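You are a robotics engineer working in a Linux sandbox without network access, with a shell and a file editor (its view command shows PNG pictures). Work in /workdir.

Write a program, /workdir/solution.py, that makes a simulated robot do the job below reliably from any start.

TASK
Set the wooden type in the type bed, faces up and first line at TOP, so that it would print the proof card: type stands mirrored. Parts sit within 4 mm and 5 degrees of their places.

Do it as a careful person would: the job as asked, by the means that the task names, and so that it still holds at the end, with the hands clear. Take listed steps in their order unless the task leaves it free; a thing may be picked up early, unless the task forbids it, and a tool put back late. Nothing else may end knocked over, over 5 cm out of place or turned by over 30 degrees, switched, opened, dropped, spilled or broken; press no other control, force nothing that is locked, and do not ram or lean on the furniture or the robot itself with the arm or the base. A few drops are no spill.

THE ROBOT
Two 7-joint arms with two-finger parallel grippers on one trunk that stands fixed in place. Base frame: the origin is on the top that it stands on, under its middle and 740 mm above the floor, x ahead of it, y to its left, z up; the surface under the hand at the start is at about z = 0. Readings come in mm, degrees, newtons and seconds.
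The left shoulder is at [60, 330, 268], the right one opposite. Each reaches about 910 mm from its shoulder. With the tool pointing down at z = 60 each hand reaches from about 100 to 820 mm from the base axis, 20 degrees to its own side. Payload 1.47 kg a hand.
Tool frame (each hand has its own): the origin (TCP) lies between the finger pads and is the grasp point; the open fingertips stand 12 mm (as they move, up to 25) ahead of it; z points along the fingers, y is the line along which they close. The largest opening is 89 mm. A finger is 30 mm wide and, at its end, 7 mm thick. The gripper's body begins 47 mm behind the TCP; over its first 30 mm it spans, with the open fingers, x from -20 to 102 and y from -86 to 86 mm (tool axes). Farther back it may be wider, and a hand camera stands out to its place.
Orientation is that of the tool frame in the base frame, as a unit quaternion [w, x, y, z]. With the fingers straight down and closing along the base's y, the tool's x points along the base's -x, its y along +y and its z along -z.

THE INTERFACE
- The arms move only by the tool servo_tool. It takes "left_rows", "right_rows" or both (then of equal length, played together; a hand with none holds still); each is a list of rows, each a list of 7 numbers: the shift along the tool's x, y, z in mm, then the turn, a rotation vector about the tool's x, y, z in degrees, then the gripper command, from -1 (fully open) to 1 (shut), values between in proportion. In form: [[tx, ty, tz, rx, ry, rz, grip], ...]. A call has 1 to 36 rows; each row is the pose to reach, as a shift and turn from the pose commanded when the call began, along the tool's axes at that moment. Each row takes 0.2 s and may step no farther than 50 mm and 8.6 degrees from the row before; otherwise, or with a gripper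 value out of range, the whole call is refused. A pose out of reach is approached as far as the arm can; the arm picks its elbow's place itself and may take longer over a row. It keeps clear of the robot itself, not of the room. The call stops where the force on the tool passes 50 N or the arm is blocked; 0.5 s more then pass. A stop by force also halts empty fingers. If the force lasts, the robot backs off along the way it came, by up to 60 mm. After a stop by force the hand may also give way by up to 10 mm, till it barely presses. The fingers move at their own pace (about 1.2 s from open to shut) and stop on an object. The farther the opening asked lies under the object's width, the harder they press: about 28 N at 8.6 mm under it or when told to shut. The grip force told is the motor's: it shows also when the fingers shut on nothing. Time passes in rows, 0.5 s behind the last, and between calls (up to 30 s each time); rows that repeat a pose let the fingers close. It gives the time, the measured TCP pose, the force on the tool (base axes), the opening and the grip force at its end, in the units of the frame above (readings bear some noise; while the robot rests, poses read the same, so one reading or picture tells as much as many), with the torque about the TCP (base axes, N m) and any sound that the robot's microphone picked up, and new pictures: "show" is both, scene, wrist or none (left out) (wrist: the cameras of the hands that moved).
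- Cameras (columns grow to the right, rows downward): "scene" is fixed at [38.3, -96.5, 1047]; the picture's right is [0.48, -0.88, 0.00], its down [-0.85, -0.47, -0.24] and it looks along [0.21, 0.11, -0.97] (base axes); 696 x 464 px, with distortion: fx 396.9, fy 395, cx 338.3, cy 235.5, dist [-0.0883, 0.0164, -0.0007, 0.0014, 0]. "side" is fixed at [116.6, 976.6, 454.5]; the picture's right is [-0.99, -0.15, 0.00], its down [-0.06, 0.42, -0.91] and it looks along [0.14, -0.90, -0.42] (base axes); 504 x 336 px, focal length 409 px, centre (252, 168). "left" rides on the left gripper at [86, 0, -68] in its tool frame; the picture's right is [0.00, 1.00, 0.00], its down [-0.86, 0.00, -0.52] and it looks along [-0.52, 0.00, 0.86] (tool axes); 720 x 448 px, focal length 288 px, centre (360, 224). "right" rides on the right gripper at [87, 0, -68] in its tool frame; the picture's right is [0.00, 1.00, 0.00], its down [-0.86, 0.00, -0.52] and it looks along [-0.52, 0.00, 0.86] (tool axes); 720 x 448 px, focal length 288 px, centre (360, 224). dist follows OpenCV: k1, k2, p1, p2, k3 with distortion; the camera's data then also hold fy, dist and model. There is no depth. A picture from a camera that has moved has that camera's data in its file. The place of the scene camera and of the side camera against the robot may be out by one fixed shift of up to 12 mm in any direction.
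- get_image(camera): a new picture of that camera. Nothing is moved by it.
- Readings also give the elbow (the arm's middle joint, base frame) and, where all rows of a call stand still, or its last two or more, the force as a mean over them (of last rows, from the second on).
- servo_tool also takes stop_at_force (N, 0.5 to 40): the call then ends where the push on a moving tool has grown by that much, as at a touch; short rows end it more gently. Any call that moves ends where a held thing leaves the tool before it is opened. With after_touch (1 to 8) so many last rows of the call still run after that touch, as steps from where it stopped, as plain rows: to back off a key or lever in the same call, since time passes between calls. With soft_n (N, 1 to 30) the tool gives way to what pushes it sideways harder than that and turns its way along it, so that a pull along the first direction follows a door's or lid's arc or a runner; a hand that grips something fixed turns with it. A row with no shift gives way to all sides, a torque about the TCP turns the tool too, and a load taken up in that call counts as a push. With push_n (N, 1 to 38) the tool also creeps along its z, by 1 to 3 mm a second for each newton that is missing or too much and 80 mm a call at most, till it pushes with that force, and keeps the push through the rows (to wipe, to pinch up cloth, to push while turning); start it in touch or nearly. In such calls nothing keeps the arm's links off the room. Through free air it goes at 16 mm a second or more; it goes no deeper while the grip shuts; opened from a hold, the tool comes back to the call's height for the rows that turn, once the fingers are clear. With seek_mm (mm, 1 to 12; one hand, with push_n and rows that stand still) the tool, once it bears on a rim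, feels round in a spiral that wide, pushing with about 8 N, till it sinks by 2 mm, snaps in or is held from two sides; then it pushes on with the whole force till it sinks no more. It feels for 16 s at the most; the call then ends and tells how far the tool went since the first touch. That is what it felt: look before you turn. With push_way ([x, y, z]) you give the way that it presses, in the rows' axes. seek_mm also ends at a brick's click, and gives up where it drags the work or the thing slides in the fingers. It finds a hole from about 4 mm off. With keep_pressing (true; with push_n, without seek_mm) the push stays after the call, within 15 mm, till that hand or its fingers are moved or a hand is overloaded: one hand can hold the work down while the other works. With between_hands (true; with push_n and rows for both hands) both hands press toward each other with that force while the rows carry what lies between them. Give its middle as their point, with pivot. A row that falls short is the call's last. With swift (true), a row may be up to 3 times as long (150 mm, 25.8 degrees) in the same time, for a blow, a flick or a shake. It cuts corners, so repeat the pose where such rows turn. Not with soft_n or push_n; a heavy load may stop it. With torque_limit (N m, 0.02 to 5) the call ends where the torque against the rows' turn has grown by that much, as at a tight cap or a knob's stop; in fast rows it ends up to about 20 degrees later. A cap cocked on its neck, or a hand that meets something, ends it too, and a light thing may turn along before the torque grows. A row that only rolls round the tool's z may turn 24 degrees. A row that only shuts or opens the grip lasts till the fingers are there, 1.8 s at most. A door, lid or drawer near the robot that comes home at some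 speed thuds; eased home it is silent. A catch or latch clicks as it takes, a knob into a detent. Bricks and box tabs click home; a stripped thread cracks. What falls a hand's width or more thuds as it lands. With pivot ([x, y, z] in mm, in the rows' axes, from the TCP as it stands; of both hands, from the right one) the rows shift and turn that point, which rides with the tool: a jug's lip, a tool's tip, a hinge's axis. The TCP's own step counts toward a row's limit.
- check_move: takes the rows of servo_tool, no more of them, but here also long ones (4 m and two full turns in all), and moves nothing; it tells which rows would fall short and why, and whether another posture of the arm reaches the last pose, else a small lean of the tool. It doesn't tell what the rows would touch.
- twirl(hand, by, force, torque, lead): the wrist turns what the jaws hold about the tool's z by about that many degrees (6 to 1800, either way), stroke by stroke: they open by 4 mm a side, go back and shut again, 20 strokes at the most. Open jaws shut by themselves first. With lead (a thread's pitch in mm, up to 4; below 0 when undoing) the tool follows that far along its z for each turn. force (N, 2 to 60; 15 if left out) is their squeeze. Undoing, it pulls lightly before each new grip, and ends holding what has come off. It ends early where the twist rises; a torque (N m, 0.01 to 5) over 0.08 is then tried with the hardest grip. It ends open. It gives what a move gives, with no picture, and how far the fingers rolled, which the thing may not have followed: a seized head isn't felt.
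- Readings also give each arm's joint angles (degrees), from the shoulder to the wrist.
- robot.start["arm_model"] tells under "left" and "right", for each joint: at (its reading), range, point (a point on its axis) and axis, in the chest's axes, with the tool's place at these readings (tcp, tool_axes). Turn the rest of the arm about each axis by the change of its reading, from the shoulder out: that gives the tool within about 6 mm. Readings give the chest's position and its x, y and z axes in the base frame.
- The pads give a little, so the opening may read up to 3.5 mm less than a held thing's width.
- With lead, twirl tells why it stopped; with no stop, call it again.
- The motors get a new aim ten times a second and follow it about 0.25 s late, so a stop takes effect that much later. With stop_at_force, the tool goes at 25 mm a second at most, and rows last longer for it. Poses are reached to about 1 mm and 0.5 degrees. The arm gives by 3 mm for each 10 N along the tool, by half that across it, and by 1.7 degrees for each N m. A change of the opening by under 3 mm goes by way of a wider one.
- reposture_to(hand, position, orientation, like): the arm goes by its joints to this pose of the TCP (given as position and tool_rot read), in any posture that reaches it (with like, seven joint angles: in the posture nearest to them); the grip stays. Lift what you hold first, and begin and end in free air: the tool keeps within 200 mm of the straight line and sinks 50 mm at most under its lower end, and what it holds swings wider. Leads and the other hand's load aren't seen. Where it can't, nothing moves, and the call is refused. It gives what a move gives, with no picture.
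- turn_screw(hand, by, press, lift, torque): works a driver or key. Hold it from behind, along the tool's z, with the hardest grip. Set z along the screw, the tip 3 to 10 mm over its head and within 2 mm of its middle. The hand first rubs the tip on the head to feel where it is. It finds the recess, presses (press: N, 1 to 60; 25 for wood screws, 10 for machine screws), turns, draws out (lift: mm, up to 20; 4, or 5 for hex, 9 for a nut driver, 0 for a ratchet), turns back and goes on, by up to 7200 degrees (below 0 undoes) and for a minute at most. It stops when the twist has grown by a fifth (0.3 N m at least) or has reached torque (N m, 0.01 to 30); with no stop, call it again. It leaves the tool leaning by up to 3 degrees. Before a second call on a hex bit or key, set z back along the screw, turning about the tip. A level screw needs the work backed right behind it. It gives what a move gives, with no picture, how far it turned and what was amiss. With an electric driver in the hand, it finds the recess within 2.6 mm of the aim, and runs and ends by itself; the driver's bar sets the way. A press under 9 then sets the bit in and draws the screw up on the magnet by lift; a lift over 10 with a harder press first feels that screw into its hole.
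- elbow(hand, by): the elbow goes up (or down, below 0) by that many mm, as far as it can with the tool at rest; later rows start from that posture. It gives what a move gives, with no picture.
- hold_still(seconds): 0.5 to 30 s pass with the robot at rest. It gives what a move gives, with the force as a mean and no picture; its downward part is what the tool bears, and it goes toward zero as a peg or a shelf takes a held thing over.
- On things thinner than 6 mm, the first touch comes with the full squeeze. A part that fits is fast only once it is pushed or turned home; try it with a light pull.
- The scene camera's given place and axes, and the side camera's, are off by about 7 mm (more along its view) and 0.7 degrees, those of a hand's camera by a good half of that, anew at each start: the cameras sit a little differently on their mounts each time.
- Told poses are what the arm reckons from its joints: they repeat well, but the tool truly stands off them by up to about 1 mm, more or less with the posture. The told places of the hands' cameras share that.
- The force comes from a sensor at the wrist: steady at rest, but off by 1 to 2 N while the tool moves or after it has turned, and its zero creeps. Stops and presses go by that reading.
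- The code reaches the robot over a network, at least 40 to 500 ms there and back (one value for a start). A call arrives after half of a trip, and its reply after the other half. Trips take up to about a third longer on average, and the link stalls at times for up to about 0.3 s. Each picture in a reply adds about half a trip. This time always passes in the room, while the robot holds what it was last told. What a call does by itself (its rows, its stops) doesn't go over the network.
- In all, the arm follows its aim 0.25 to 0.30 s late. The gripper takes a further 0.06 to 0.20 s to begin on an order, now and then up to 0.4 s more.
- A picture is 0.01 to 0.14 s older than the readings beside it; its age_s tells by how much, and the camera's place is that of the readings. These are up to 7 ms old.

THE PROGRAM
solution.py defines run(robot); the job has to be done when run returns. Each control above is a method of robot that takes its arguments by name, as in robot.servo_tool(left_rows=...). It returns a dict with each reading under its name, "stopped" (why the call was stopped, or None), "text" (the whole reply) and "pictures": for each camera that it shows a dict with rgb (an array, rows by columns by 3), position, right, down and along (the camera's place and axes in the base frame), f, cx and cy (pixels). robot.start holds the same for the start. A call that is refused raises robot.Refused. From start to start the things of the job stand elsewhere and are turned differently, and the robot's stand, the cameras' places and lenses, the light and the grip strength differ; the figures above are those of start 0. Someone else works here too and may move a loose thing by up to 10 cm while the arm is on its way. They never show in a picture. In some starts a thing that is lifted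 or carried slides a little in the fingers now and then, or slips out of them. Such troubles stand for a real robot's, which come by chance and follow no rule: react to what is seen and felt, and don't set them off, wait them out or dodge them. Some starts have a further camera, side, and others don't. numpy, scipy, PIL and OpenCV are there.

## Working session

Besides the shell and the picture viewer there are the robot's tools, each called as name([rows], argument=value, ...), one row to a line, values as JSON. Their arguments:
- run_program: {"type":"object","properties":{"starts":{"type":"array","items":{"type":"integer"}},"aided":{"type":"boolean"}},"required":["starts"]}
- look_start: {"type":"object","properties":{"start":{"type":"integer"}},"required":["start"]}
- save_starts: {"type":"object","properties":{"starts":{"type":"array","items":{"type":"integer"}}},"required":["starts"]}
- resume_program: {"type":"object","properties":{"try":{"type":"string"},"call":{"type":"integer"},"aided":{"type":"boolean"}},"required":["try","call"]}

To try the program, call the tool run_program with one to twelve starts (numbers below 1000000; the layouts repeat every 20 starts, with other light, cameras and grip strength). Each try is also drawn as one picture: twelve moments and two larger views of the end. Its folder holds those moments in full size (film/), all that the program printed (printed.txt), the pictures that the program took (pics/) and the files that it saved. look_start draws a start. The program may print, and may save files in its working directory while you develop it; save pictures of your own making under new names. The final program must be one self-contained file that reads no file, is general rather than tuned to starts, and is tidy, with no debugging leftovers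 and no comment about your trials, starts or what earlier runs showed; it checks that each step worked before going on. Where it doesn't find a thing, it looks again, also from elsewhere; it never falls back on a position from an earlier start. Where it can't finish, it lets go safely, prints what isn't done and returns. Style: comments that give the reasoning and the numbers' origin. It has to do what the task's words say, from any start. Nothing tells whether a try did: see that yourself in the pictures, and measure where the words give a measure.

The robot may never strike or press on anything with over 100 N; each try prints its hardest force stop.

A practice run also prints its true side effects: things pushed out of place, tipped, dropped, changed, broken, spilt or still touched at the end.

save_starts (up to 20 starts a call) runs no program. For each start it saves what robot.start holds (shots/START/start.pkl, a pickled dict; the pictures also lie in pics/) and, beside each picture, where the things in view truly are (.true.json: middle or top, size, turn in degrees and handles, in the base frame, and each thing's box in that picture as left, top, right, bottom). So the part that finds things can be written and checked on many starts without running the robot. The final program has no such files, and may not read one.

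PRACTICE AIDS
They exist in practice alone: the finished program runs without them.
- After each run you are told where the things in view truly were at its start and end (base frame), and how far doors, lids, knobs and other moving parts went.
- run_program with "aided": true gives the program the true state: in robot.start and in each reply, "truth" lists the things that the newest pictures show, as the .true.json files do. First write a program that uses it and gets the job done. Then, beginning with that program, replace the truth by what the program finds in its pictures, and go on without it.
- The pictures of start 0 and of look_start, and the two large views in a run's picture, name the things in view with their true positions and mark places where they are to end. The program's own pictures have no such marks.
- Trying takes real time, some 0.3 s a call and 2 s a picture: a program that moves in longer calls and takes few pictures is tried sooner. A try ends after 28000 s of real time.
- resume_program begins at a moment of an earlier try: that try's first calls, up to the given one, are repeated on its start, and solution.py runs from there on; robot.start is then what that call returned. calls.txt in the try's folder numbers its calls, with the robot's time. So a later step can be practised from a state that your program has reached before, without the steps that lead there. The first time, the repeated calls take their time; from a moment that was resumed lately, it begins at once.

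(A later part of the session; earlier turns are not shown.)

View /workdir/out/s.png

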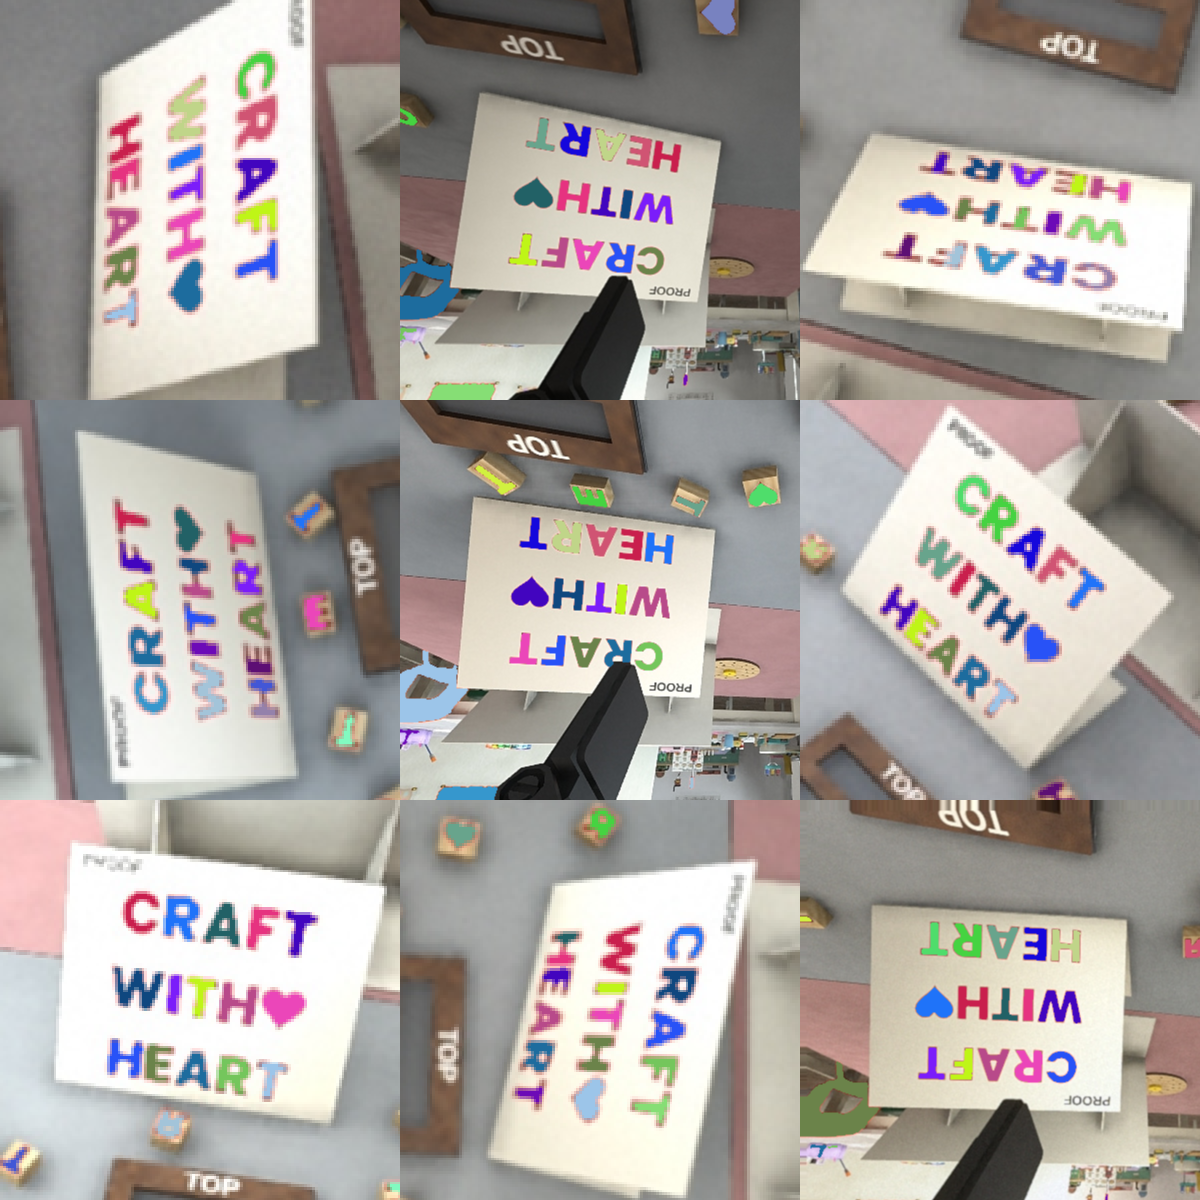

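```bash
cd /workdir; ls; wc -l src/*; cat build.sh; cat src/1_things.py
```

```text
build.sh
dev
out
pics
runs
shots
solution.py
src
src_010
src_014
src_016
start0
trace.txt
   219 src/1_things.py
   573 src/2_vision.py
   267 src/3_arm.py
   417 src/4_job.py
   449 src/5_job.py
    96 src/debug.py
    16 src/stress.py
  2037 total
#!/bin/sh
cd /workdir; cat src/[1-9]_*.py > dev/sol.py
if [ "$1" = final ]; then cp dev/sol.py solution.py; elif [ "$1" = debug ]; then cat dev/sol.py src/debug.py > solution.py; fi
"""Set wooden type in the type bed so that it would print the proof card.

The card is read, the bed and the loose blocks are found, and every line is
filled in mirrored order from its two ends inward.  A block is gripped across
its body, so that the fingers stand over the bars between the lines.  A slot is
under 1 mm wider than a block, about as much as the arm's joints stick, so the
block goes in as a person would put it in: tilted, one edge against a wall,
then upright.  Blocks that can't be gripped that way where they lie (beside
the robot or the card, or fallen over) are first moved to open table.

Lengths are in mm and angles in degrees, in the base frame unless said otherwise.
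"""
from functools import cache, cached_property
from itertools import islice, product

import cv2
import numpy as np
from scipy.spatial.transform import Rotation

# ---------------------------------------------------------------- the things
# Sizes are measured on the things themselves: outlines in close pictures,
# heights by touch, a block's depth by the opening of the fingers.

# A block's frame: origin in the middle of its wooden body, z out of the face,
# y toward the head of the letter, x along the line.
WIDTH = {'A': 35, 'C': 33, 'E': 26, 'F': 25, 'H': 32, 'I': 14, 'R': 31, 'T': 29, 'W': 47, '*': 39}
DEPTH, BODY, RELIEF = 37.0, 21.3, 2.0
# Outlines of the raised faces, mirrored as they stand on the blocks ('*' is the
# heart).  Rings run anticlockwise round the ink; '|' begins a counter.
FACES = {
    'A': '-4.5,16 -15.5,-16 -8.1,-16 -6.2,-10.4 6.2,-10.4 8.1,-16 15.5,-16 4.5,16 | 0,7 3.8,-4.2 -3.8,-4.2',
    'C': '-1.5,16 -5.9,15.2 -9.5,13.2 -12.9,9.5 -14.4,5.1 -7.1,5.1 -4.4,7.9 -1.3,9 3.1,8.1 5.2,6.3 6.7,3 7,-1.1 '
         '5.8,-5.2 3.2,-7.9 0.6,-8.8 -3.2,-8.4 -7.3,-5 -14.4,-5 -12.9,-9.4 -9.2,-13.3 -5,-15.4 0.1,-16 4.7,-15.1 '
         '8,-13.3 10.5,-11.1 13.2,-6.7 14.4,0.1 13.3,6.4 10.6,11 8,13.3 2.6,15.7',
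    'E': '-11,16 -11,9.8 2.5,9.8 2.5,3.1 -9.6,3.1 -9.6,-2.8 2.5,-2.8 2.5,-9.8 -11,-9.8 -11,-16 11,-16 11,16',
    'F': '-10.5,16 -10.5,9.8 2.7,9.8 2.7,3 -7.2,3 -7.2,-3 2.7,-3 2.7,-16 10.5,-16 10.5,16',
    'H': '-14,16 -14,-16 -6.2,-16 -6.2,-3 6.2,-3 6.2,-16 14,-16 14,16 6.2,16 6.2,3.4 -6.2,3.4 -6.2,16',
    'I': '-5,16 -5,-16 5,-16 5,16',
    'R': '-10.4,13 -13,8.9 -13.3,3.5 -11.7,0.2 -9.6,-1.7 -6,-3.5 -13.5,-16 -4.5,-16 2.6,-4 5,-4 5,-16 13.4,-16 '
         '13.4,16 -2.2,16 -7.3,14.9 | -4.4,7.8 -1.8,9.5 5,9.5 5,1.6 -2.8,1.9 -4.9,4.6',
    'T': '-12.5,16 -12.5,9.8 -4,9.8 -4,-16 4,-16 4,9.8 12.5,9.8 12.5,16',
    'W': '-21.5,16 -13.8,-16 -4.8,-16 0,3.5 4.8,-16 13.8,-16 21.5,16 13.7,16 9.3,-6 4.1,16 -4.1,16 -9.4,-6 -13.8,16',
    '*': '11.7,14.9 8.4,15.3 5.9,14.9 2.7,13.1 0,10 -2.7,13.1 -5.9,14.9 -8.4,15.3 -11.7,14.9 -14.6,13 -17,9.9 '
         '-17.5,6.2 -16.7,3.1 -14.7,0 -4.5,-9.9 0,-15.6 4.5,-9.9 14.7,0 16.7,3.1 17.5,6.2 17,9.9 14.6,13',
}

# The bed's frame: origin on the table under the middle line, y toward TOP,
# x to the right as TOP is read.
BED_HALF_WIDTH, BED_FOOT, BED_HEAD = 102.0, -100.0, 110.0
FLOOR_Z, RIM_Z = 6.0, 14.0
LINE_Y = (60.0, 0.0, -60.0)
SLOT_WIDTH = 37.8
SLOT_SPARE = 2.4            # a slot is this much longer than its line of type
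TABLE_HALF = (600.0, 400.0)     # the bed is screwed to the middle of the table

# The card's frame: origin in the middle of its lower edge, x as it is read,
# y level and to its back.  It shows the lines enlarged.
CARD_HALF_WIDTH, CARD_DEPTH, CARD_HEIGHT, CARD_SLOPE = 150.0, 163.0, 213.0, 62.0
PROOF_SCALE = 1.27
PROOF_LINES = (192.0, 115.5, 38.5)      # middles of the lines, up the slope

X, Y, Z = np.eye(3)


def turn(axis, degrees):
    """Rotation matrices about the x, y or z axis (0, 1, 2), one for each angle."""
    a = np.radians(degrees)
    i, j = (axis + 1) % 3, (axis + 2) % 3
    m = np.zeros(np.shape(a) + (3, 3))
    m[..., axis, axis] = 1
    m[..., i, i] = m[..., j, j] = np.cos(a)
    m[..., j, i] = np.sin(a)
    m[..., i, j] = -np.sin(a)
    return m


def from_rotvec(degrees):
    return Rotation.from_rotvec(degrees, degrees=True).as_matrix()


def to_rotvec(matrix):
    return Rotation.from_matrix(matrix).as_rotvec(degrees=True)


def wrap(degrees):
    return (degrees + 180) % 360 - 180


def heading(v):
    return np.degrees(np.arctan2(v[1], v[0]))


def norm(v):
    return np.linalg.norm(v, axis=-1)


def unit(v):
    return v / np.maximum(norm(v), 1e-9)[..., None]


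def turn_onto(a, b):
    """The rotation vector that takes one unit vector to another."""
    return unit(np.cross(a, b)) * np.degrees(np.arccos(np.clip(a @ b, -1, 1)))


class Pose:
    """A rigid frame: its axes are the columns of R, its origin is p."""

    def __init__(self, R=np.eye(3), p=(0, 0, 0)):
        self.R, self.p = np.array(R, float), np.array(p, float)

    @classmethod
    def flat(cls, x, y, z=0.0, yaw=0.0):
        return cls(turn(2, yaw), (x, y, z))

    @classmethod
    def step(cls, six):
        """From a shift and a rotation vector."""
        return cls(from_rotvec(six[3:6]), six[:3])

    def __matmul__(self, other):
        return Pose(self.R @ other.R, self.R @ other.p + self.p)

    def __call__(self, points):
        return np.asarray(points) @ self.R.T + self.p

    def shifted(self, by):
        return Pose(self.R, self.p + by)

    def gap(self, other):
        """Distance and angle to another pose."""
        return norm(self.p - other.p), norm(to_rotvec(self.R.T @ other.R))

    @property
    def inv(self):
        return Pose(self.R.T, -self.R.T @ self.p)

    @property
    def yaw(self):
        return heading(self.R[:, 0])


def box_distance(pose, half, points):
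    """Signed distance of points from a box."""
    d = abs(pose.inv(points)) - half
    return norm(np.maximum(d, 0)) + np.minimum(d.max(-1), 0)


def box_hides(pose, half, eye, points):
    """Whether a box stands between the eye and each point."""
    start = pose.inv(eye)
    way = pose.inv(points) - start + 1e-9
    a, b = (-half - start) / way, (half - start) / way
    enter, leave = np.minimum(a, b).max(-1), np.maximum(a, b).min(-1)
    return (enter < leave) & (enter < 1) & (leave > 0)


def half_size(sort):
    return np.array([WIDTH[sort], DEPTH, BODY]) / 2


@cache
def rings(sort):
    return [np.array([pair.split(',') for pair in ring.split()], float) for ring in FACES[sort].split('|')]


def letter_middles(sorts):
    """Where the middles of blocks lie that stand close together in a row, from the middle of the row."""
    widths = np.array([WIDTH[sort] for sort in sorts])
    return widths.cumsum() - widths / 2 - widths.sum() / 2


def slot_length(line):
    return sum(WIDTH[sort] for sort in line) + SLOT_SPARE


class Block:
    """One piece of type as last seen; grain is the size of a pixel on it."""

    def __init__(self, sort, pose, grain=0.0, score=1.0):
        self.sort, self.pose, self.grain, self.score = sort, pose, grain, score

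    @property
    def half(self):
        return half_size(self.sort)

    @property
    def box(self):
        """Pose and half size of the box round body and raised face."""
        return self.pose @ Pose(p=Z * RELIEF / 2), self.half + Z * RELIEF / 2

    @property
    def face_up(self):
        return self.pose.R[2, 2] > 0.999

    def overlaps(self, other):
        """Whether two sightings are of one place; a coarse one is out by up to four pixels."""
        return norm((self.pose.p - other.pose.p) * (1, 1, 0.7)) < 9 + 5 * max(self.grain, other.grain)

    def supersedes(self, old):
        """A fair sighting replaces an older one of that place; to overrule its sort, it has to be a better one."""
        if self.sort != old.sort and self.grain > 0.8 * old.grain and self.score < old.score:
            return False
        return self.grain < max(1.3 * old.grain, 1.0)

    def settled(self, ground=None):
        """The block laid flat, if it is so within 6 degrees or is known to lie on a ground of this height."""
        middle, half = self.box
        axis = abs(middle.R[2]).argmax()
        upright = turn_onto(middle.R[:, axis] * np.sign(middle.R[2, axis]), Z)
        if ground is None and norm(upright) > 6:
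            return self
        if ground is None:
            foot = middle.p[2] - half[axis]
            ground = next((z for z in (0, FLOOR_Z, RIM_Z) if foot < z + 3), foot)
        middle = Pose(from_rotvec(upright) @ middle.R, (*middle.p[:2], ground + half[axis]))
        return Block(self.sort, middle @ Pose(p=-Z * RELIEF / 2), self.grain, self.score)
```

```bash
cd /workdir; cat src/2_vision.py
```

```text
# ------------------------------------------------------------------- seeing

# Mixes of red, green and blue that are zero on anything grey.  INK is also
# about zero on wood, and PINE on ink.  BROWN falls from the bed's frame to its
# steel floor, whether that shines or lies in shadow.
INK, PINE, WARM, BROWN, LIGHT = (1, -2, 1), (0, 1, -1), (1, 0, -1), (0.6, 0, -1), (1, 1, 1)


def sample(image, uv, outside=0.0):
    """Values of an image at fractional pixel places."""
    flat = np.nan_to_num(uv, nan=-9).clip(-9, 9999).astype(np.float32).reshape(-1, uv.shape[-2], 2)
    return cv2.remap(image, flat, None, cv2.INTER_LINEAR, borderValue=outside).reshape(uv.shape[:-1])


def grid(half_x, half_y, cell):
    """Points of a frame's plane z = 0 laid out as a picture, x right and y up."""
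    nx, ny = round(half_x / cell), round(half_y / cell)
    x, y = np.meshgrid(np.arange(-nx, nx + 1.0), np.arange(ny, -ny - 1.0, -1))
    return np.stack([x, y, 0 * x], -1) * cell


def ring_round(mask, inner, outer):
    """The pixels that lie between these distances from a patch."""
    near, far = (cv2.dilate(mask.astype(np.uint8), np.ones((2 * r + 1, 2 * r + 1))) for r in (inner, outer))
    return far > near


class View:
    """A picture with its camera.  mount is a correction in the camera's axes; fingers are boxes before it."""

    def __init__(self, picture, mount=Pose(), fingers=()):
        self.fingers = list(fingers)
        axes = np.array([picture['right'], picture['down'], picture['along']], float).T
        self.told = Pose(Rotation.from_matrix(axes).as_matrix(), picture['position'])
        self.pose = self.told @ mount
        self.focal = np.array([picture['f'], picture.get('fy', picture['f'])])
        self.centre = np.array([picture['cx'], picture['cy']]) - 0.5
        self.dist = np.array(picture.get('dist', np.zeros(5)), float)
        self.raw = np.asarray(picture['rgb'])
        self.size = np.array(self.raw.shape[1::-1])
        self._mixes = {}

    @cached_property
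    def rgb(self):
        """The picture without its colour cast: table, steel and robot are grey."""
        rgb = self.raw.astype(np.float32)
        few = cv2.blur(rgb, (5, 5))[::4, ::4].reshape(-1, 3)
        few = few[(few.min(1) > 40) & (few.max(1) < 245)]
        gain = np.ones(3, np.float32)
        for spread in (1.3, 1.12):
            grey = few[(few * gain).max(1) < spread * (few * gain).min(1)]
            if len(grey) > 100:
                gain = np.median(grey.mean(1, keepdims=True) / grey, axis=0)
        return cv2.GaussianBlur(rgb * gain, (0, 0), 0.7)

    def mix(self, weights):
        if weights not in self._mixes:
            self._mixes[weights] = self.rgb @ np.float32(weights)
        return self._mixes[weights]

    def share(self, weights):
        """A mix relative to the brightness, damped where it is nearly black."""
        return self.mix(weights) / (self.mix(LIGHT) + 30)

    @cached_property
    def stuff(self):
        """How much each pixel looks like the blocks' pale wood, and like ink, in any light.

        The hue is about -0.2 on pale wood, 0.2 on the bed and 0.85 on ink; grey has no warmth.
        """
        hue = self.mix(INK) / (self.mix(WARM).clip(0) + 15)
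        warmth = ((self.share(WARM) - 0.035) / 0.04).clip(0, 1)
        return warmth * ((0.09 - hue) / 0.1).clip(0, 1), warmth * ((hue - 0.25) / 0.3).clip(0, 1)

    def pixels(self, local):
        """Where points given in the camera's axes show."""
        xy = local[..., :2] / np.maximum(local[..., 2:], 1e-3)
        if self.dist.any():
            k1, k2, p1, p2, k3 = self.dist
            x, y = xy[..., 0], xy[..., 1]
            r2 = np.minimum(x * x + y * y, 4)
            k = 1 + r2 * (k1 + r2 * (k2 + r2 * k3))
            xy = np.stack([x * k + 2 * p1 * x * y + p2 * (r2 + 2 * x * x),
                           y * k + 2 * p2 * x * y + p1 * (r2 + 2 * y * y)], -1)
        return xy * self.focal + self.centre

    def project(self, points):
        return self.pixels(self.pose.inv(points))

    def inside(self, uv, margin=3):
        return ((uv >= margin) & (uv <= self.size - 1 - margin)).all(-1)

    def rays(self, uv):
        xy = (np.asarray(uv, float).reshape(-1, 1, 2) - self.centre) / self.focal
        xy = cv2.undistortPoints(xy, np.eye(3), self.dist)[:, 0]
        return np.c_[xy, np.ones(len(xy))] @ self.pose.R.T

    def on_level(self, uv, z):
        """The points at height z that these pixels show."""
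        rays = self.rays(uv)
        return self.pose.p + rays * ((z - self.pose.p[2]) / np.minimum(rays[:, 2:], -1e-3))

    def grain(self, point):
        """The longer side of a pixel on a level face at this point."""
        way = point - self.pose.p
        return (way @ self.pose.R[:, 2]) / self.focal[0] * norm(way) / max(-way[2], 1)

    def shows(self, block):
        """Whether the fingers leave a face free, and no less than 24 mm of it: the stem of an H or T looks like an I."""
        face = block.pose((grid(0.6, 0.6, 0.6) + Z) * np.maximum(block.half, (20, 0, 0)))
        return not any(box_hides(*box, self.pose.p, face).any() for box in self.fingers)

    def ink_spots(self, glossy):
        """Pixels of each red patch.  Ink has a share of 0.2 to 0.5, the bed's wood under 0.05.

        On a glossy face, glare lowers the share but leaves the hue.
        """
        share = self.share(INK)
        red = share > 0.13
        if glossy:
            red |= (share > 0.05) & (self.mix(INK) > np.maximum(0.6 * self.mix(WARM), 20))
        count, labels, stats, _ = cv2.connectedComponentsWithStats(red.astype(np.uint8))
        spots = []
        for k in range(1, count):
            left, top, width, height, area = stats[k]
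            if 12 < area < 15000:
                rows, columns = np.nonzero(labels[top:top + height, left:left + width] == k)
                spots.append(np.c_[columns + left, rows + top])
        return spots


# Faces are compared on a patch that holds the widest one in any turn.
PATCH_HALF, PATCH_CELL, PATCH_TURNS = 30.0, 1.25, np.arange(0, 360, 5)
PATCH = grid(PATCH_HALF, PATCH_HALF, PATCH_CELL)


def draw(polygons, shape, fine=4):
    """How much of each pixel the polygons cover; a polygon inside another is a hole."""
    canvas = np.zeros((shape[0] * fine, shape[1] * fine), np.uint8)
    cv2.fillPoly(canvas, [np.round(((p + 0.5) * fine - 0.5) * 16).astype(np.int32) for p in polygons], 255, shift=4)
    return cv2.resize(canvas, shape[::-1], interpolation=cv2.INTER_AREA).astype(np.float32) / 255


def draw_face(sort, pose):
    cells = [(pose(np.c_[r, 0 * r[:, 0]])[:, :2] * (1, -1) + PATCH_HALF) / PATCH_CELL for r in rings(sort)]
    return draw(cells, PATCH.shape[:2])


@cache
def ink_middle(sort):
    cover = draw_face(sort, Pose())
    return (PATCH * cover[..., None]).sum((0, 1)) / cover.sum()


@cache
def face_patterns(blur):
    """Every face in every turn about the middle of its ink, ready to be correlated."""
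    patterns = []
    for sort, yaw in product(WIDTH, PATCH_TURNS):
        cover = draw_face(sort, Pose.flat(0, 0, yaw=yaw) @ Pose(p=-ink_middle(sort)))
        cover = cv2.GaussianBlur(cover, (0, 0), blur / PATCH_CELL).ravel()
        patterns.append(unit(cover - cover.mean()))
    return np.array(patterns).reshape(len(WIDTH), len(PATCH_TURNS), -1)


def match_spot(view, spot, place, blur):
    """Correlate one red patch with all faces; place maps a face's plane into the room.

    Gives the scores by sort and turn, and the middle of the ink in that plane.
    """
    alone = np.zeros(view.raw.shape[:2], np.float32)
    alone[spot[:, 1], spot[:, 0]] = 1
    alone = cv2.dilate(alone, np.ones((5, 5))) * view.mix(INK).clip(0)
    patch = sample(alone, view.project(place(PATCH)))
    middle = (PATCH * patch[..., None]).sum((0, 1)) / (patch.sum() + 1e-6)
    patch = sample(alone, view.project(place(PATCH + middle)))
    patch = cv2.GaussianBlur(patch, (0, 0), 0.6).ravel()
    return face_patterns(blur) @ unit(patch - patch.mean()), middle


class Relief:
    """Points round a flat shape with upright walls, which lies left of its rings.

    Its colour ends at the foot of a wall that faces the eye, else at the top.
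    """

    def __init__(self, outline, foot, top, spacing, corner, mix):
        points, tangents = [], []
        for ring in outline:
            for a, b in zip(ring, np.roll(ring, -1, 0)):
                free = max(norm(b - a) - 2 * corner, 0)
                count = int(free / spacing) + 1
                for along in (np.arange(count) + 0.5) / count * free - free / 2:
                    points.append([*((a + b) / 2 + unit(b - a) * along), top])
                    tangents.append([*unit(b - a), 0])
        self.points, self.tangents = np.array(points), np.array(tangents)
        self.outward = np.cross(self.tangents, Z)
        self.drop, self.mix = top - foot, mix

    def edges(self, eye):
        facing = ((eye - self.points) * self.outward).sum(1) > 0
        return self.points - np.outer(facing, Z * self.drop), self.tangents, self.outward


class Body:
    """Points on the outline that a block's wooden body shows to the eye."""
    mix = PINE

    def __init__(self, sort):
        self.half = half_size(sort)

    def edges(self, eye):
        found = []
        for i, j, si, sj in product(range(3), range(3), (1, -1), (1, -1)):
            # Side i is seen and side j isn't.  The raised face hides the far edge of the top.
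            if i != j and si * eye[i] > self.half[i] and sj * eye[j] <= self.half[j]:
                if i == 2 and si > 0 and sj * eye[j] < -0.4 * eye[2]:
                    continue
                a, b, along = np.eye(3)[[i, j, 3 - i - j]]
                found += [((si * a + sj * b + t * along) * self.half, along, si * a + sj * b)
                          for t in np.linspace(-0.8, 0.8, 10)]
        return np.array(found).reshape(-1, 3, 3).transpose(1, 0, 2)


@cache
def face_relief(sort):
    return Relief(rings(sort), BODY / 2, BODY / 2 + RELIEF, 2.0, 1.5, INK)


def rectangle(x0, x1, y0, y1):
    return np.array([(x0, y0), (x1, y0), (x1, y1), (x0, y1)])


def slot_rings(lines):
    return [rectangle(-slot_length(line) / 2, slot_length(line) / 2, y - SLOT_WIDTH / 2, y + SLOT_WIDTH / 2)[::-1]
            for line, y in zip(lines, LINE_Y)]


def find_edges(view, shape, pose, hidden, reach):
    """Search across a shape's outline for where its colour falls fastest.

    pose is the shape's in the camera's axes and reach is in pixels.  Gives the
    shape's points, where they were found and the way searched.
    """
    points, tangents, outward = shape.edges(pose.inv.p)
    uv = view.pixels(pose(points))
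    keep = view.inside(uv, reach + 2)
    for box in hidden:
        keep &= ~box_hides(*box, view.pose.p, (view.pose @ pose)(points))
    points, tangents, outward, uv = points[keep], tangents[keep], outward[keep], uv[keep]
    if not len(points):
        return points, uv, uv
    across = unit(view.pixels(pose(points + 0.1 * tangents)) - uv)[:, ::-1] * (1, -1)
    across *= np.sign(((view.pixels(pose(points + 0.1 * outward)) - uv) * across).sum(1, keepdims=True))
    steps = np.arange(-reach - 1.5, reach + 1.6, 0.5)
    profile = sample(view.mix(shape.mix), uv[:, None] + steps[:, None] * across[:, None])
    fall = profile[:, :-4] - profile[:, 4:]
    k = fall[:, 1:-1].argmax(1) + 1
    before, peak, after = (fall[np.arange(len(k)), k + d] for d in (-1, 0, 1))
    offset = steps[k + 2] + 0.25 * (after - before) / np.maximum(2 * peak - before - after, 1e-6)
    good = (peak > 4) & (peak >= before) & (peak >= after)      # grain alone stays under 4 levels
    return points[good], (uv + offset[:, None] * across)[good], across[good]


def fit_edges(parts, poses, spread, reaches):
    """Fit numbers x, expected at 0 within spread, so that outlines meet edges.

    parts lists (view, shape, boxes that hide it) and poses(x) gives each shape's
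    pose in its camera's axes.  Bright things bloom by up to a pixel, which would
    make them seem nearer, so each part's bloom is fitted as well.
    """
    count = len(spread)
    spread = np.r_[spread, np.full(len(parts), 0.7)]
    x = np.zeros(len(spread))

    def misses(x, found):
        return np.concatenate([((part[0].pixels(pose(points)) - uv) * across).sum(1) + bloom
                               for part, pose, (points, uv, across), bloom in zip(parts, poses(x), found, x[count:])])

    for reach in reaches:
        found = [find_edges(view, shape, pose, hidden, reach) for (view, shape, hidden), pose in zip(parts, poses(x))]
        miss = misses(x, found)
        slope = np.array([(misses(x + d, found) - miss) / 0.01 for d in 0.01 * np.eye(len(x))]).T
        step = 0 * x
        for scale in (reach, reach / 2, reach / 4, reach / 4):      # Cauchy weights shed false edges
            weighted = slope.T / (1 + ((miss + slope @ step) / scale) ** 2)
            step = -np.linalg.solve(weighted @ slope + np.diag(spread ** -2), weighted @ miss + x / spread ** 2)
        x += step
    return x[:count]


def face_score(view, sort, pose):
    """Correlation of the picture's ink with this face at this pose, over the block's top."""
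    top = BODY / 2 + RELIEF / 2
    w, d, _ = half_size(sort)
    corners = view.project(pose(np.c_[rectangle(-w, w, -d, d), np.full(4, top)]))
    if not view.inside(corners, 0).all():
        return 0.0
    low, high = np.floor(corners.min(0)).astype(int), np.ceil(corners.max(0)).astype(int) + 1
    seen = view.stuff[1][low[1]:high[1], low[0]:high[0]]
    covers = [draw([view.project(pose(np.c_[r, np.full(len(r), top + h)])) - low for r in rings(sort)], seen.shape)
              for h in (-RELIEF / 2, RELIEF / 2)]
    cover = cv2.GaussianBlur(np.maximum(*covers), (0, 0), 0.8)
    area = draw([corners - low], seen.shape) > 0.5
    if area.sum() < 20:
        return 0.0
    return float(unit(seen[area] - seen[area].mean()) @ unit(cover[area] - cover[area].mean()))


def fit_block(view, sort, pose, spread=(4, 4, 1e-3, 1e-3, 1e-3, 8), reaches=(3, 2, 1.5), hidden=()):
    """Refine a block's pose; spread says how free it is along and about its own axes."""
    local = view.pose.inv @ pose
    parts = [(view, face_relief(sort), ()), (view, Body(sort), hidden)]
    x = fit_edges(parts, lambda x: [local @ Pose.step(x)] * 2, spread, reaches)
    pose = pose @ Pose.step(x)
    return Block(sort, pose, view.grain(pose.p), face_score(view, sort, pose))


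def find_blocks(view, card, bed):
    """The blocks that stand face up on the table in a picture."""
    blocks = []
    for spot in view.ink_spots(glossy=True):
        if not view.inside(spot, 2).all() or over_bed(bed, view.on_level(spot.mean(0), FLOOR_Z + BODY)[0]):
            continue
        points = view.on_level(spot, BODY + RELIEF * 0.75)
        place = Pose(p=points.mean(0))
        grain = view.grain(place.p)
        if not 12 < norm(points - place.p).max() < 34 or grain > 4 or not over_table(bed, place.p):
            continue
        if card_distance(card, np.linspace(view.pose.p, place.p, 200)).min() < 0:
            continue
        scores, middle = match_spot(view, spot, place, int(np.clip(round(1.1 * grain), 1, 3)))
        tried = []
        while len(tried) < 3 and scores.max() > max([0.75] + [t[0] - 0.04 for t in tried]):
            i, j = np.unravel_index(scores.argmax(), scores.shape)
            sort, yaw = list(WIDTH)[i], PATCH_TURNS[j]
            pose = Pose.flat(*(place.p + middle)[:2], BODY / 2, yaw) @ Pose(p=-ink_middle(sort))
            # Edges are only worth fitting where a stroke (8 mm) is several pixels wide.
            block = fit_block(view, sort, pose) if grain < 1.8 else Block(sort, pose, grain, scores[i, j])
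            tried.append((scores[i, j], block))
            scores[i, abs(wrap(PATCH_TURNS - yaw)) < 40] = 0
        best = max((block for _, block in tried), key=lambda b: b.score, default=None)
        # A half-hidden face can pass for another where it is only a dozen pixels high.
        if best and best.score > (0.88 if grain < 1.8 else 0.965) and view.shows(best):
            blocks.append(best)
    return blocks


@cache
def inked(sort):
    return draw_face(sort, Pose()) > 0.5


def cast(sort, R, p, eye, rays):
    """For a stack of poses of a block: how far each ray goes to it (or inf), and whether it meets ink."""
    half = (half_size(sort) + Z * RELIEF / 4).astype(np.float32)[:, None]
    start = (np.einsum('nij,ni->nj', R, eye - p) - Z * RELIEF / 4).astype(np.float32)[..., None]
    way = np.swapaxes(R, 1, 2).astype(np.float32) @ rays.T.astype(np.float32) + np.float32(1e-7)
    middle, spread = -start / way, half / abs(way)
    enter = (middle - spread).max(1)
    hit = enter < (middle + spread).min(1)
    x, y, z = np.moveaxis(start + way * np.where(hit, enter, 0)[:, None], 1, 0)
    row, column = (((PATCH_HALF + v.clip(-PATCH_HALF, PATCH_HALF)) / PATCH_CELL + 0.5).astype(int) for v in (-y, x))
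    # From behind, the face still shows its red walls.
    ink = np.where(start[:, 2] > half[2], (z > half[2] - 0.01) & inked(sort)[row, column], z > half[2] - RELIEF / 2)
    return np.where(hit, enter, np.inf), hit & ink


class Evidence:
    """What a picture shows round a point that the table, the bed and the known blocks don't account for."""

    def __init__(self, view, point, radius, bed, lines, blocks):
        self.eye = view.pose.p
        way = point - self.eye
        side = unit(np.cross(view.pose.R[:, 1], way))
        fan = way + grid(radius, radius, radius / 24) @ np.array([side, np.cross(side, unit(way)), way])
        self.rays = unit(fan.reshape(-1, 3))
        uv = view.project(self.eye + self.rays)
        seen = np.array([sample(stuff, uv) for stuff in view.stuff])
        fall = np.maximum(-self.rays[:, 2], 1e-3)
        at_rim = bed.inv(self.eye + self.rays * ((self.eye[2] - RIM_Z) / fall)[:, None])
        self.depth = (self.eye[2] - bed_height(lines, at_rim)) / fall
        known = 0 * seen
        for block in blocks:
            (depth,), (ink,) = cast(block.sort, block.pose.R[None], block.pose.p[None], self.eye, self.rays)
            known = np.where(depth < self.depth, [~ink, ink], known)
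            self.depth = np.minimum(depth, self.depth)
        clear = view.inside(uv)
        for box in view.fingers:
            clear &= ~box_hides(*box, self.eye, self.eye + self.rays * norm(way))
        # By how much wood, or ink, would match the pixel better than what is known.
        self.gain = np.array([((seen - known) ** 2 - (seen - stuff[:, None]) ** 2).sum(0) for stuff in np.eye(2)]) * clear

    def weigh(self, sort, R, p):
        """For a stack of poses of a block: the gain over the rays that it takes up, and their number."""
        depth, ink = cast(sort, R, p, self.eye, self.rays)
        shown = depth < self.depth + 1
        return np.array([(np.where(ink, self.gain[1], self.gain[0]) * shown).sum(1), shown.sum(1)])


def fit_fallen(evidence, sort, point, spread):
    """The gain from a block that lies any way up near a point, and that block, scored by its gain per ray.

    Random poses are tried and the best ones refined by ever smaller random steps.
    """
    random = np.random.default_rng(0)
    quarter_turns = Rotation.create_group('O').as_matrix()

    def rate(R, p):
        return np.concatenate([sum(e.weigh(sort, R[k:k + 50], p[k:k + 50])[0] for e in evidence)
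                               for k in range(0, len(R), 50)])

    def refine(R, p, count, sizes):
        scores = rate(R, p)
        best = scores.argsort()[::-1][:count]
        R, p, scores = R[best], p[best], scores[best]
        for size in sizes:
            R2, p2 = from_rotvec(random.normal(0, 2.5 * size, p.shape)) @ R, p + random.normal(0, size, p.shape)
            scores2 = rate(R2, p2)
            better = scores2 > scores
            R[better], p[better], scores[better] = R2[better], p2[better], scores2[better]
        best = scores.argsort()[::-1]
        return R[best], p[best]

    R, p = Rotation.random(1000, random).as_matrix(), random.normal(point, spread, (1000, 3))
    R, p = refine(R, p, 50, np.geomspace(5, 1, 80))
    # A box looks much the same after quarter turns, so those are tried as well.
    R, p = refine((R[:3, None] @ quarter_turns).reshape(-1, 3, 3), p[:3].repeat(24, 0), 24, np.geomspace(2, 0.7, 40))
    R, p = refine(R, p, 5, np.geomspace(1, 0.2, 80))
    gain, rays = sum(e.weigh(sort, R[:1], p[:1])[:, 0] for e in evidence)
    return gain, Block(sort, Pose(R[0], p[0]), 0.7, gain / max(rays, 300))


def bed_height(lines, points):
    """The height of the bed, or of the table, under points given in the bed's frame."""
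    x, y = abs(points[..., 0]), points[..., 1]
    height = RIM_Z * ((x < BED_HALF_WIDTH) & (y > BED_FOOT) & (y < BED_HEAD))
    for line, middle in zip(lines, LINE_Y):
        height[(x < slot_length(line) / 2) & (abs(y - middle) < SLOT_WIDTH / 2)] = FLOOR_Z
    return height


def bed_box(bed):
    return (bed @ Pose(p=(0, (BED_HEAD + BED_FOOT) / 2, 0)),
            np.array([BED_HALF_WIDTH, (BED_HEAD - BED_FOOT) / 2, RIM_Z]))


def over_bed(bed, point, margin=0.0):
    return box_distance(*bed_box(bed), point * (1, 1, 0)) < margin


def over_table(bed, point, margin=0.0):
    return (abs(bed.inv(point)[:2]) - TABLE_HALF).max() < margin


def find_bed(view, lines, around, reach, turns):
    """The bed's pose within reach of a guess, to about 2 mm, or None.

    It is the brown frame with three grey slots; the white word marks its TOP.
    """
    cell, half = 2.5, 160.0
    uv = view.project(around(grid(reach + half, reach + half, cell) + Z * RIM_Z))
    brown = sample(view.share(WARM).clip(0, 0.12), uv, 0.04)
    outline = [rectangle(-BED_HALF_WIDTH, BED_HALF_WIDTH, BED_FOOT, BED_HEAD)] + slot_rings(lines)
    side = 2 * round(half / cell) + 1
    found = []
    for yaw in turns:
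        pattern = draw([(r @ turn(2, yaw)[:2, :2].T * (1, -1) + half) / cell for r in outline], (side, side))
        _, score, _, (column, row) = cv2.minMaxLoc(cv2.matchTemplate(brown, pattern, cv2.TM_CCOEFF_NORMED))
        pose = around @ Pose.flat(column * cell - reach, reach - row * cell, yaw=yaw)
        head, foot = (sample(view.rgb[..., 2], view.project(pose(grid(24, 5, 2) + (0, y, RIM_Z)))).mean()
                      for y in (BED_HEAD - 15, BED_FOOT + 11))
        if head > 1.15 * foot:
            found.append((score, pose))
    score, pose = max(found, key=lambda f: f[0], default=(0, None))
    return pose if score > 0.55 else None


def bed_relief(lines):
    return Relief(slot_rings(lines), FLOOR_Z, RIM_Z, 4.0, 7.0, BROWN)


class BedOutline(Relief):
    """The outer edges of the bed's top, where its walls and the plate under them are out of sight."""

    def __init__(self):
        super().__init__([rectangle(-BED_HALF_WIDTH, BED_HALF_WIDTH, BED_FOOT, BED_HEAD)], RIM_Z, RIM_Z, 4, 5, BROWN)

    def edges(self, eye):
        away = ((eye - self.points) * self.outward).sum(1) < -10
        return self.points[away], self.tangents[away], self.outward[away]


def card_distance(card, points):
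    """Distance from the wedge that the card and its stand fill (too small beside its corners)."""
    x, y, z = np.moveaxis(card.inv(points), -1, 0)
    slope = np.radians(CARD_SLOPE)
    profile = np.maximum.reduce([z * np.cos(slope) - y * np.sin(slope), y - CARD_DEPTH, z - CARD_HEIGHT, -y])
    side = abs(x) - CARD_HALF_WIDTH
    return np.hypot(profile.clip(0), side.clip(0)) + np.minimum(np.maximum(profile, side), 0)


def card_face(card):
    return card @ Pose(turn(0, CARD_SLOPE))


def on_plane(plane, eye, rays):
    """Where rays meet a frame's plane z = 0, in that frame."""
    eye, rays = plane.inv(eye), rays @ plane.R
    return eye - rays * (eye[2] / np.minimum(rays[:, 2:], -1e-3))


def on_paper(view, spot):
    """Whether a red patch has pale paper round it, as against wood."""
    light = view.mix(LIGHT)
    mask = np.zeros(light.shape, bool)
    mask[spot[:, 1], spot[:, 0]] = True
    ring = ring_round(mask, 1, 3)
    return np.median(view.share(WARM)[ring]) < 0.1 and np.median(light[ring]) > 1.5 * np.median(light[mask])


def fit_card(view, card, lines):
    """Refine the card's pose, by ever smaller steps, till its known print covers the most ink."""
    points = np.vstack([(PATCH[inked(sort)][::7] * (-1, 1, 1) + X * x) * PROOF_SCALE + Y * up
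                        for line, up in zip(lines, PROOF_LINES) for sort, x in zip(line, letter_middles(line))])
    for size in (8, 4, 2, 1):
        near = (card @ Pose.flat(x / 2, y, 0, yaw / 4) for x, y, yaw in product(np.arange(-2, 3) * size, repeat=3))
        card = max(near, key=lambda pose: sample(view.mix(INK), view.project(card_face(pose)(points))).sum())
    return card


def read_card(view):
    """The card's pose and its three lines, or None unless all of them can be read."""
    spots = view.ink_spots(glossy=False)
    printed = [spot for spot in spots if on_paper(view, spot)]
    if len(printed) < 3:
        return None
    pixels = np.vstack(printed)
    rays = view.rays(pixels[::len(pixels) // 700 + 1])

    def on_lines(yaw, distance):
        """How well the ink keeps to the three lines if the card stands so."""
        card = Pose.flat(0, 0, yaw=yaw) @ Pose(p=Y * distance)
        up = on_plane(card_face(card), view.pose.p, rays)[:, 1:2]
        return np.clip((16 * PROOF_SCALE + 2 - abs(up - PROOF_LINES).min(1)) / 5, -1, 1).sum(), yaw, distance, card

    # The card faces the robot from somewhere within its reach.
    _, yaw, distance, _ = max(on_lines(a, d) for a, d in product(range(-150, -29, 4), range(200, 800, 6)))
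    *_, card = max(on_lines(yaw + a, distance + d) for a, d in product(np.arange(-4, 4.1, 0.5), range(-20, 21)))
    card @= Pose(p=X * np.median(on_plane(card_face(card), view.pose.p, rays)[:, 0]))
    face = card_face(card)
    letters = [[], [], []]
    for spot in spots:
        points = on_plane(face, view.pose.p, view.rays(spot))
        middle = (points.min(0) + points.max(0)) / 2
        line = abs(middle[1] - PROOF_LINES).argmin()
        in_line = abs(middle[0]) < CARD_HALF_WIDTH - 15 and abs(middle[1] - PROOF_LINES[line]) < 10
        if in_line and 30 < np.ptp(points[:, 1]) < 50:      # letters are 41 mm high
            # Print is the mirror image of type, so the patch is taken from right to left.
            scores, _ = match_spot(view, spot, lambda p: face(middle + p * (-PROOF_SCALE, PROOF_SCALE, 0)), 1)
            if scores[:, 0].max() < 0.8:
                return None
            letters[line].append((middle[0], list(WIDTH)[scores[:, 0].argmax()]))
    if not all(letters):
        return None
    lines = tuple(''.join(sort for _, sort in sorted(line)) for line in letters)
    # The lines are centred and closely set, so every letter implies the same
    # middle of the card, unless one is hidden or misread.
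    middles = np.concatenate([sorted(x for x, _ in line) - letter_middles(text) * PROOF_SCALE
                              for line, text in zip(letters, lines)])
    return (fit_card(view, card @ Pose(p=X * middles.mean()), lines), lines) if np.ptp(middles) < 9 else None
```

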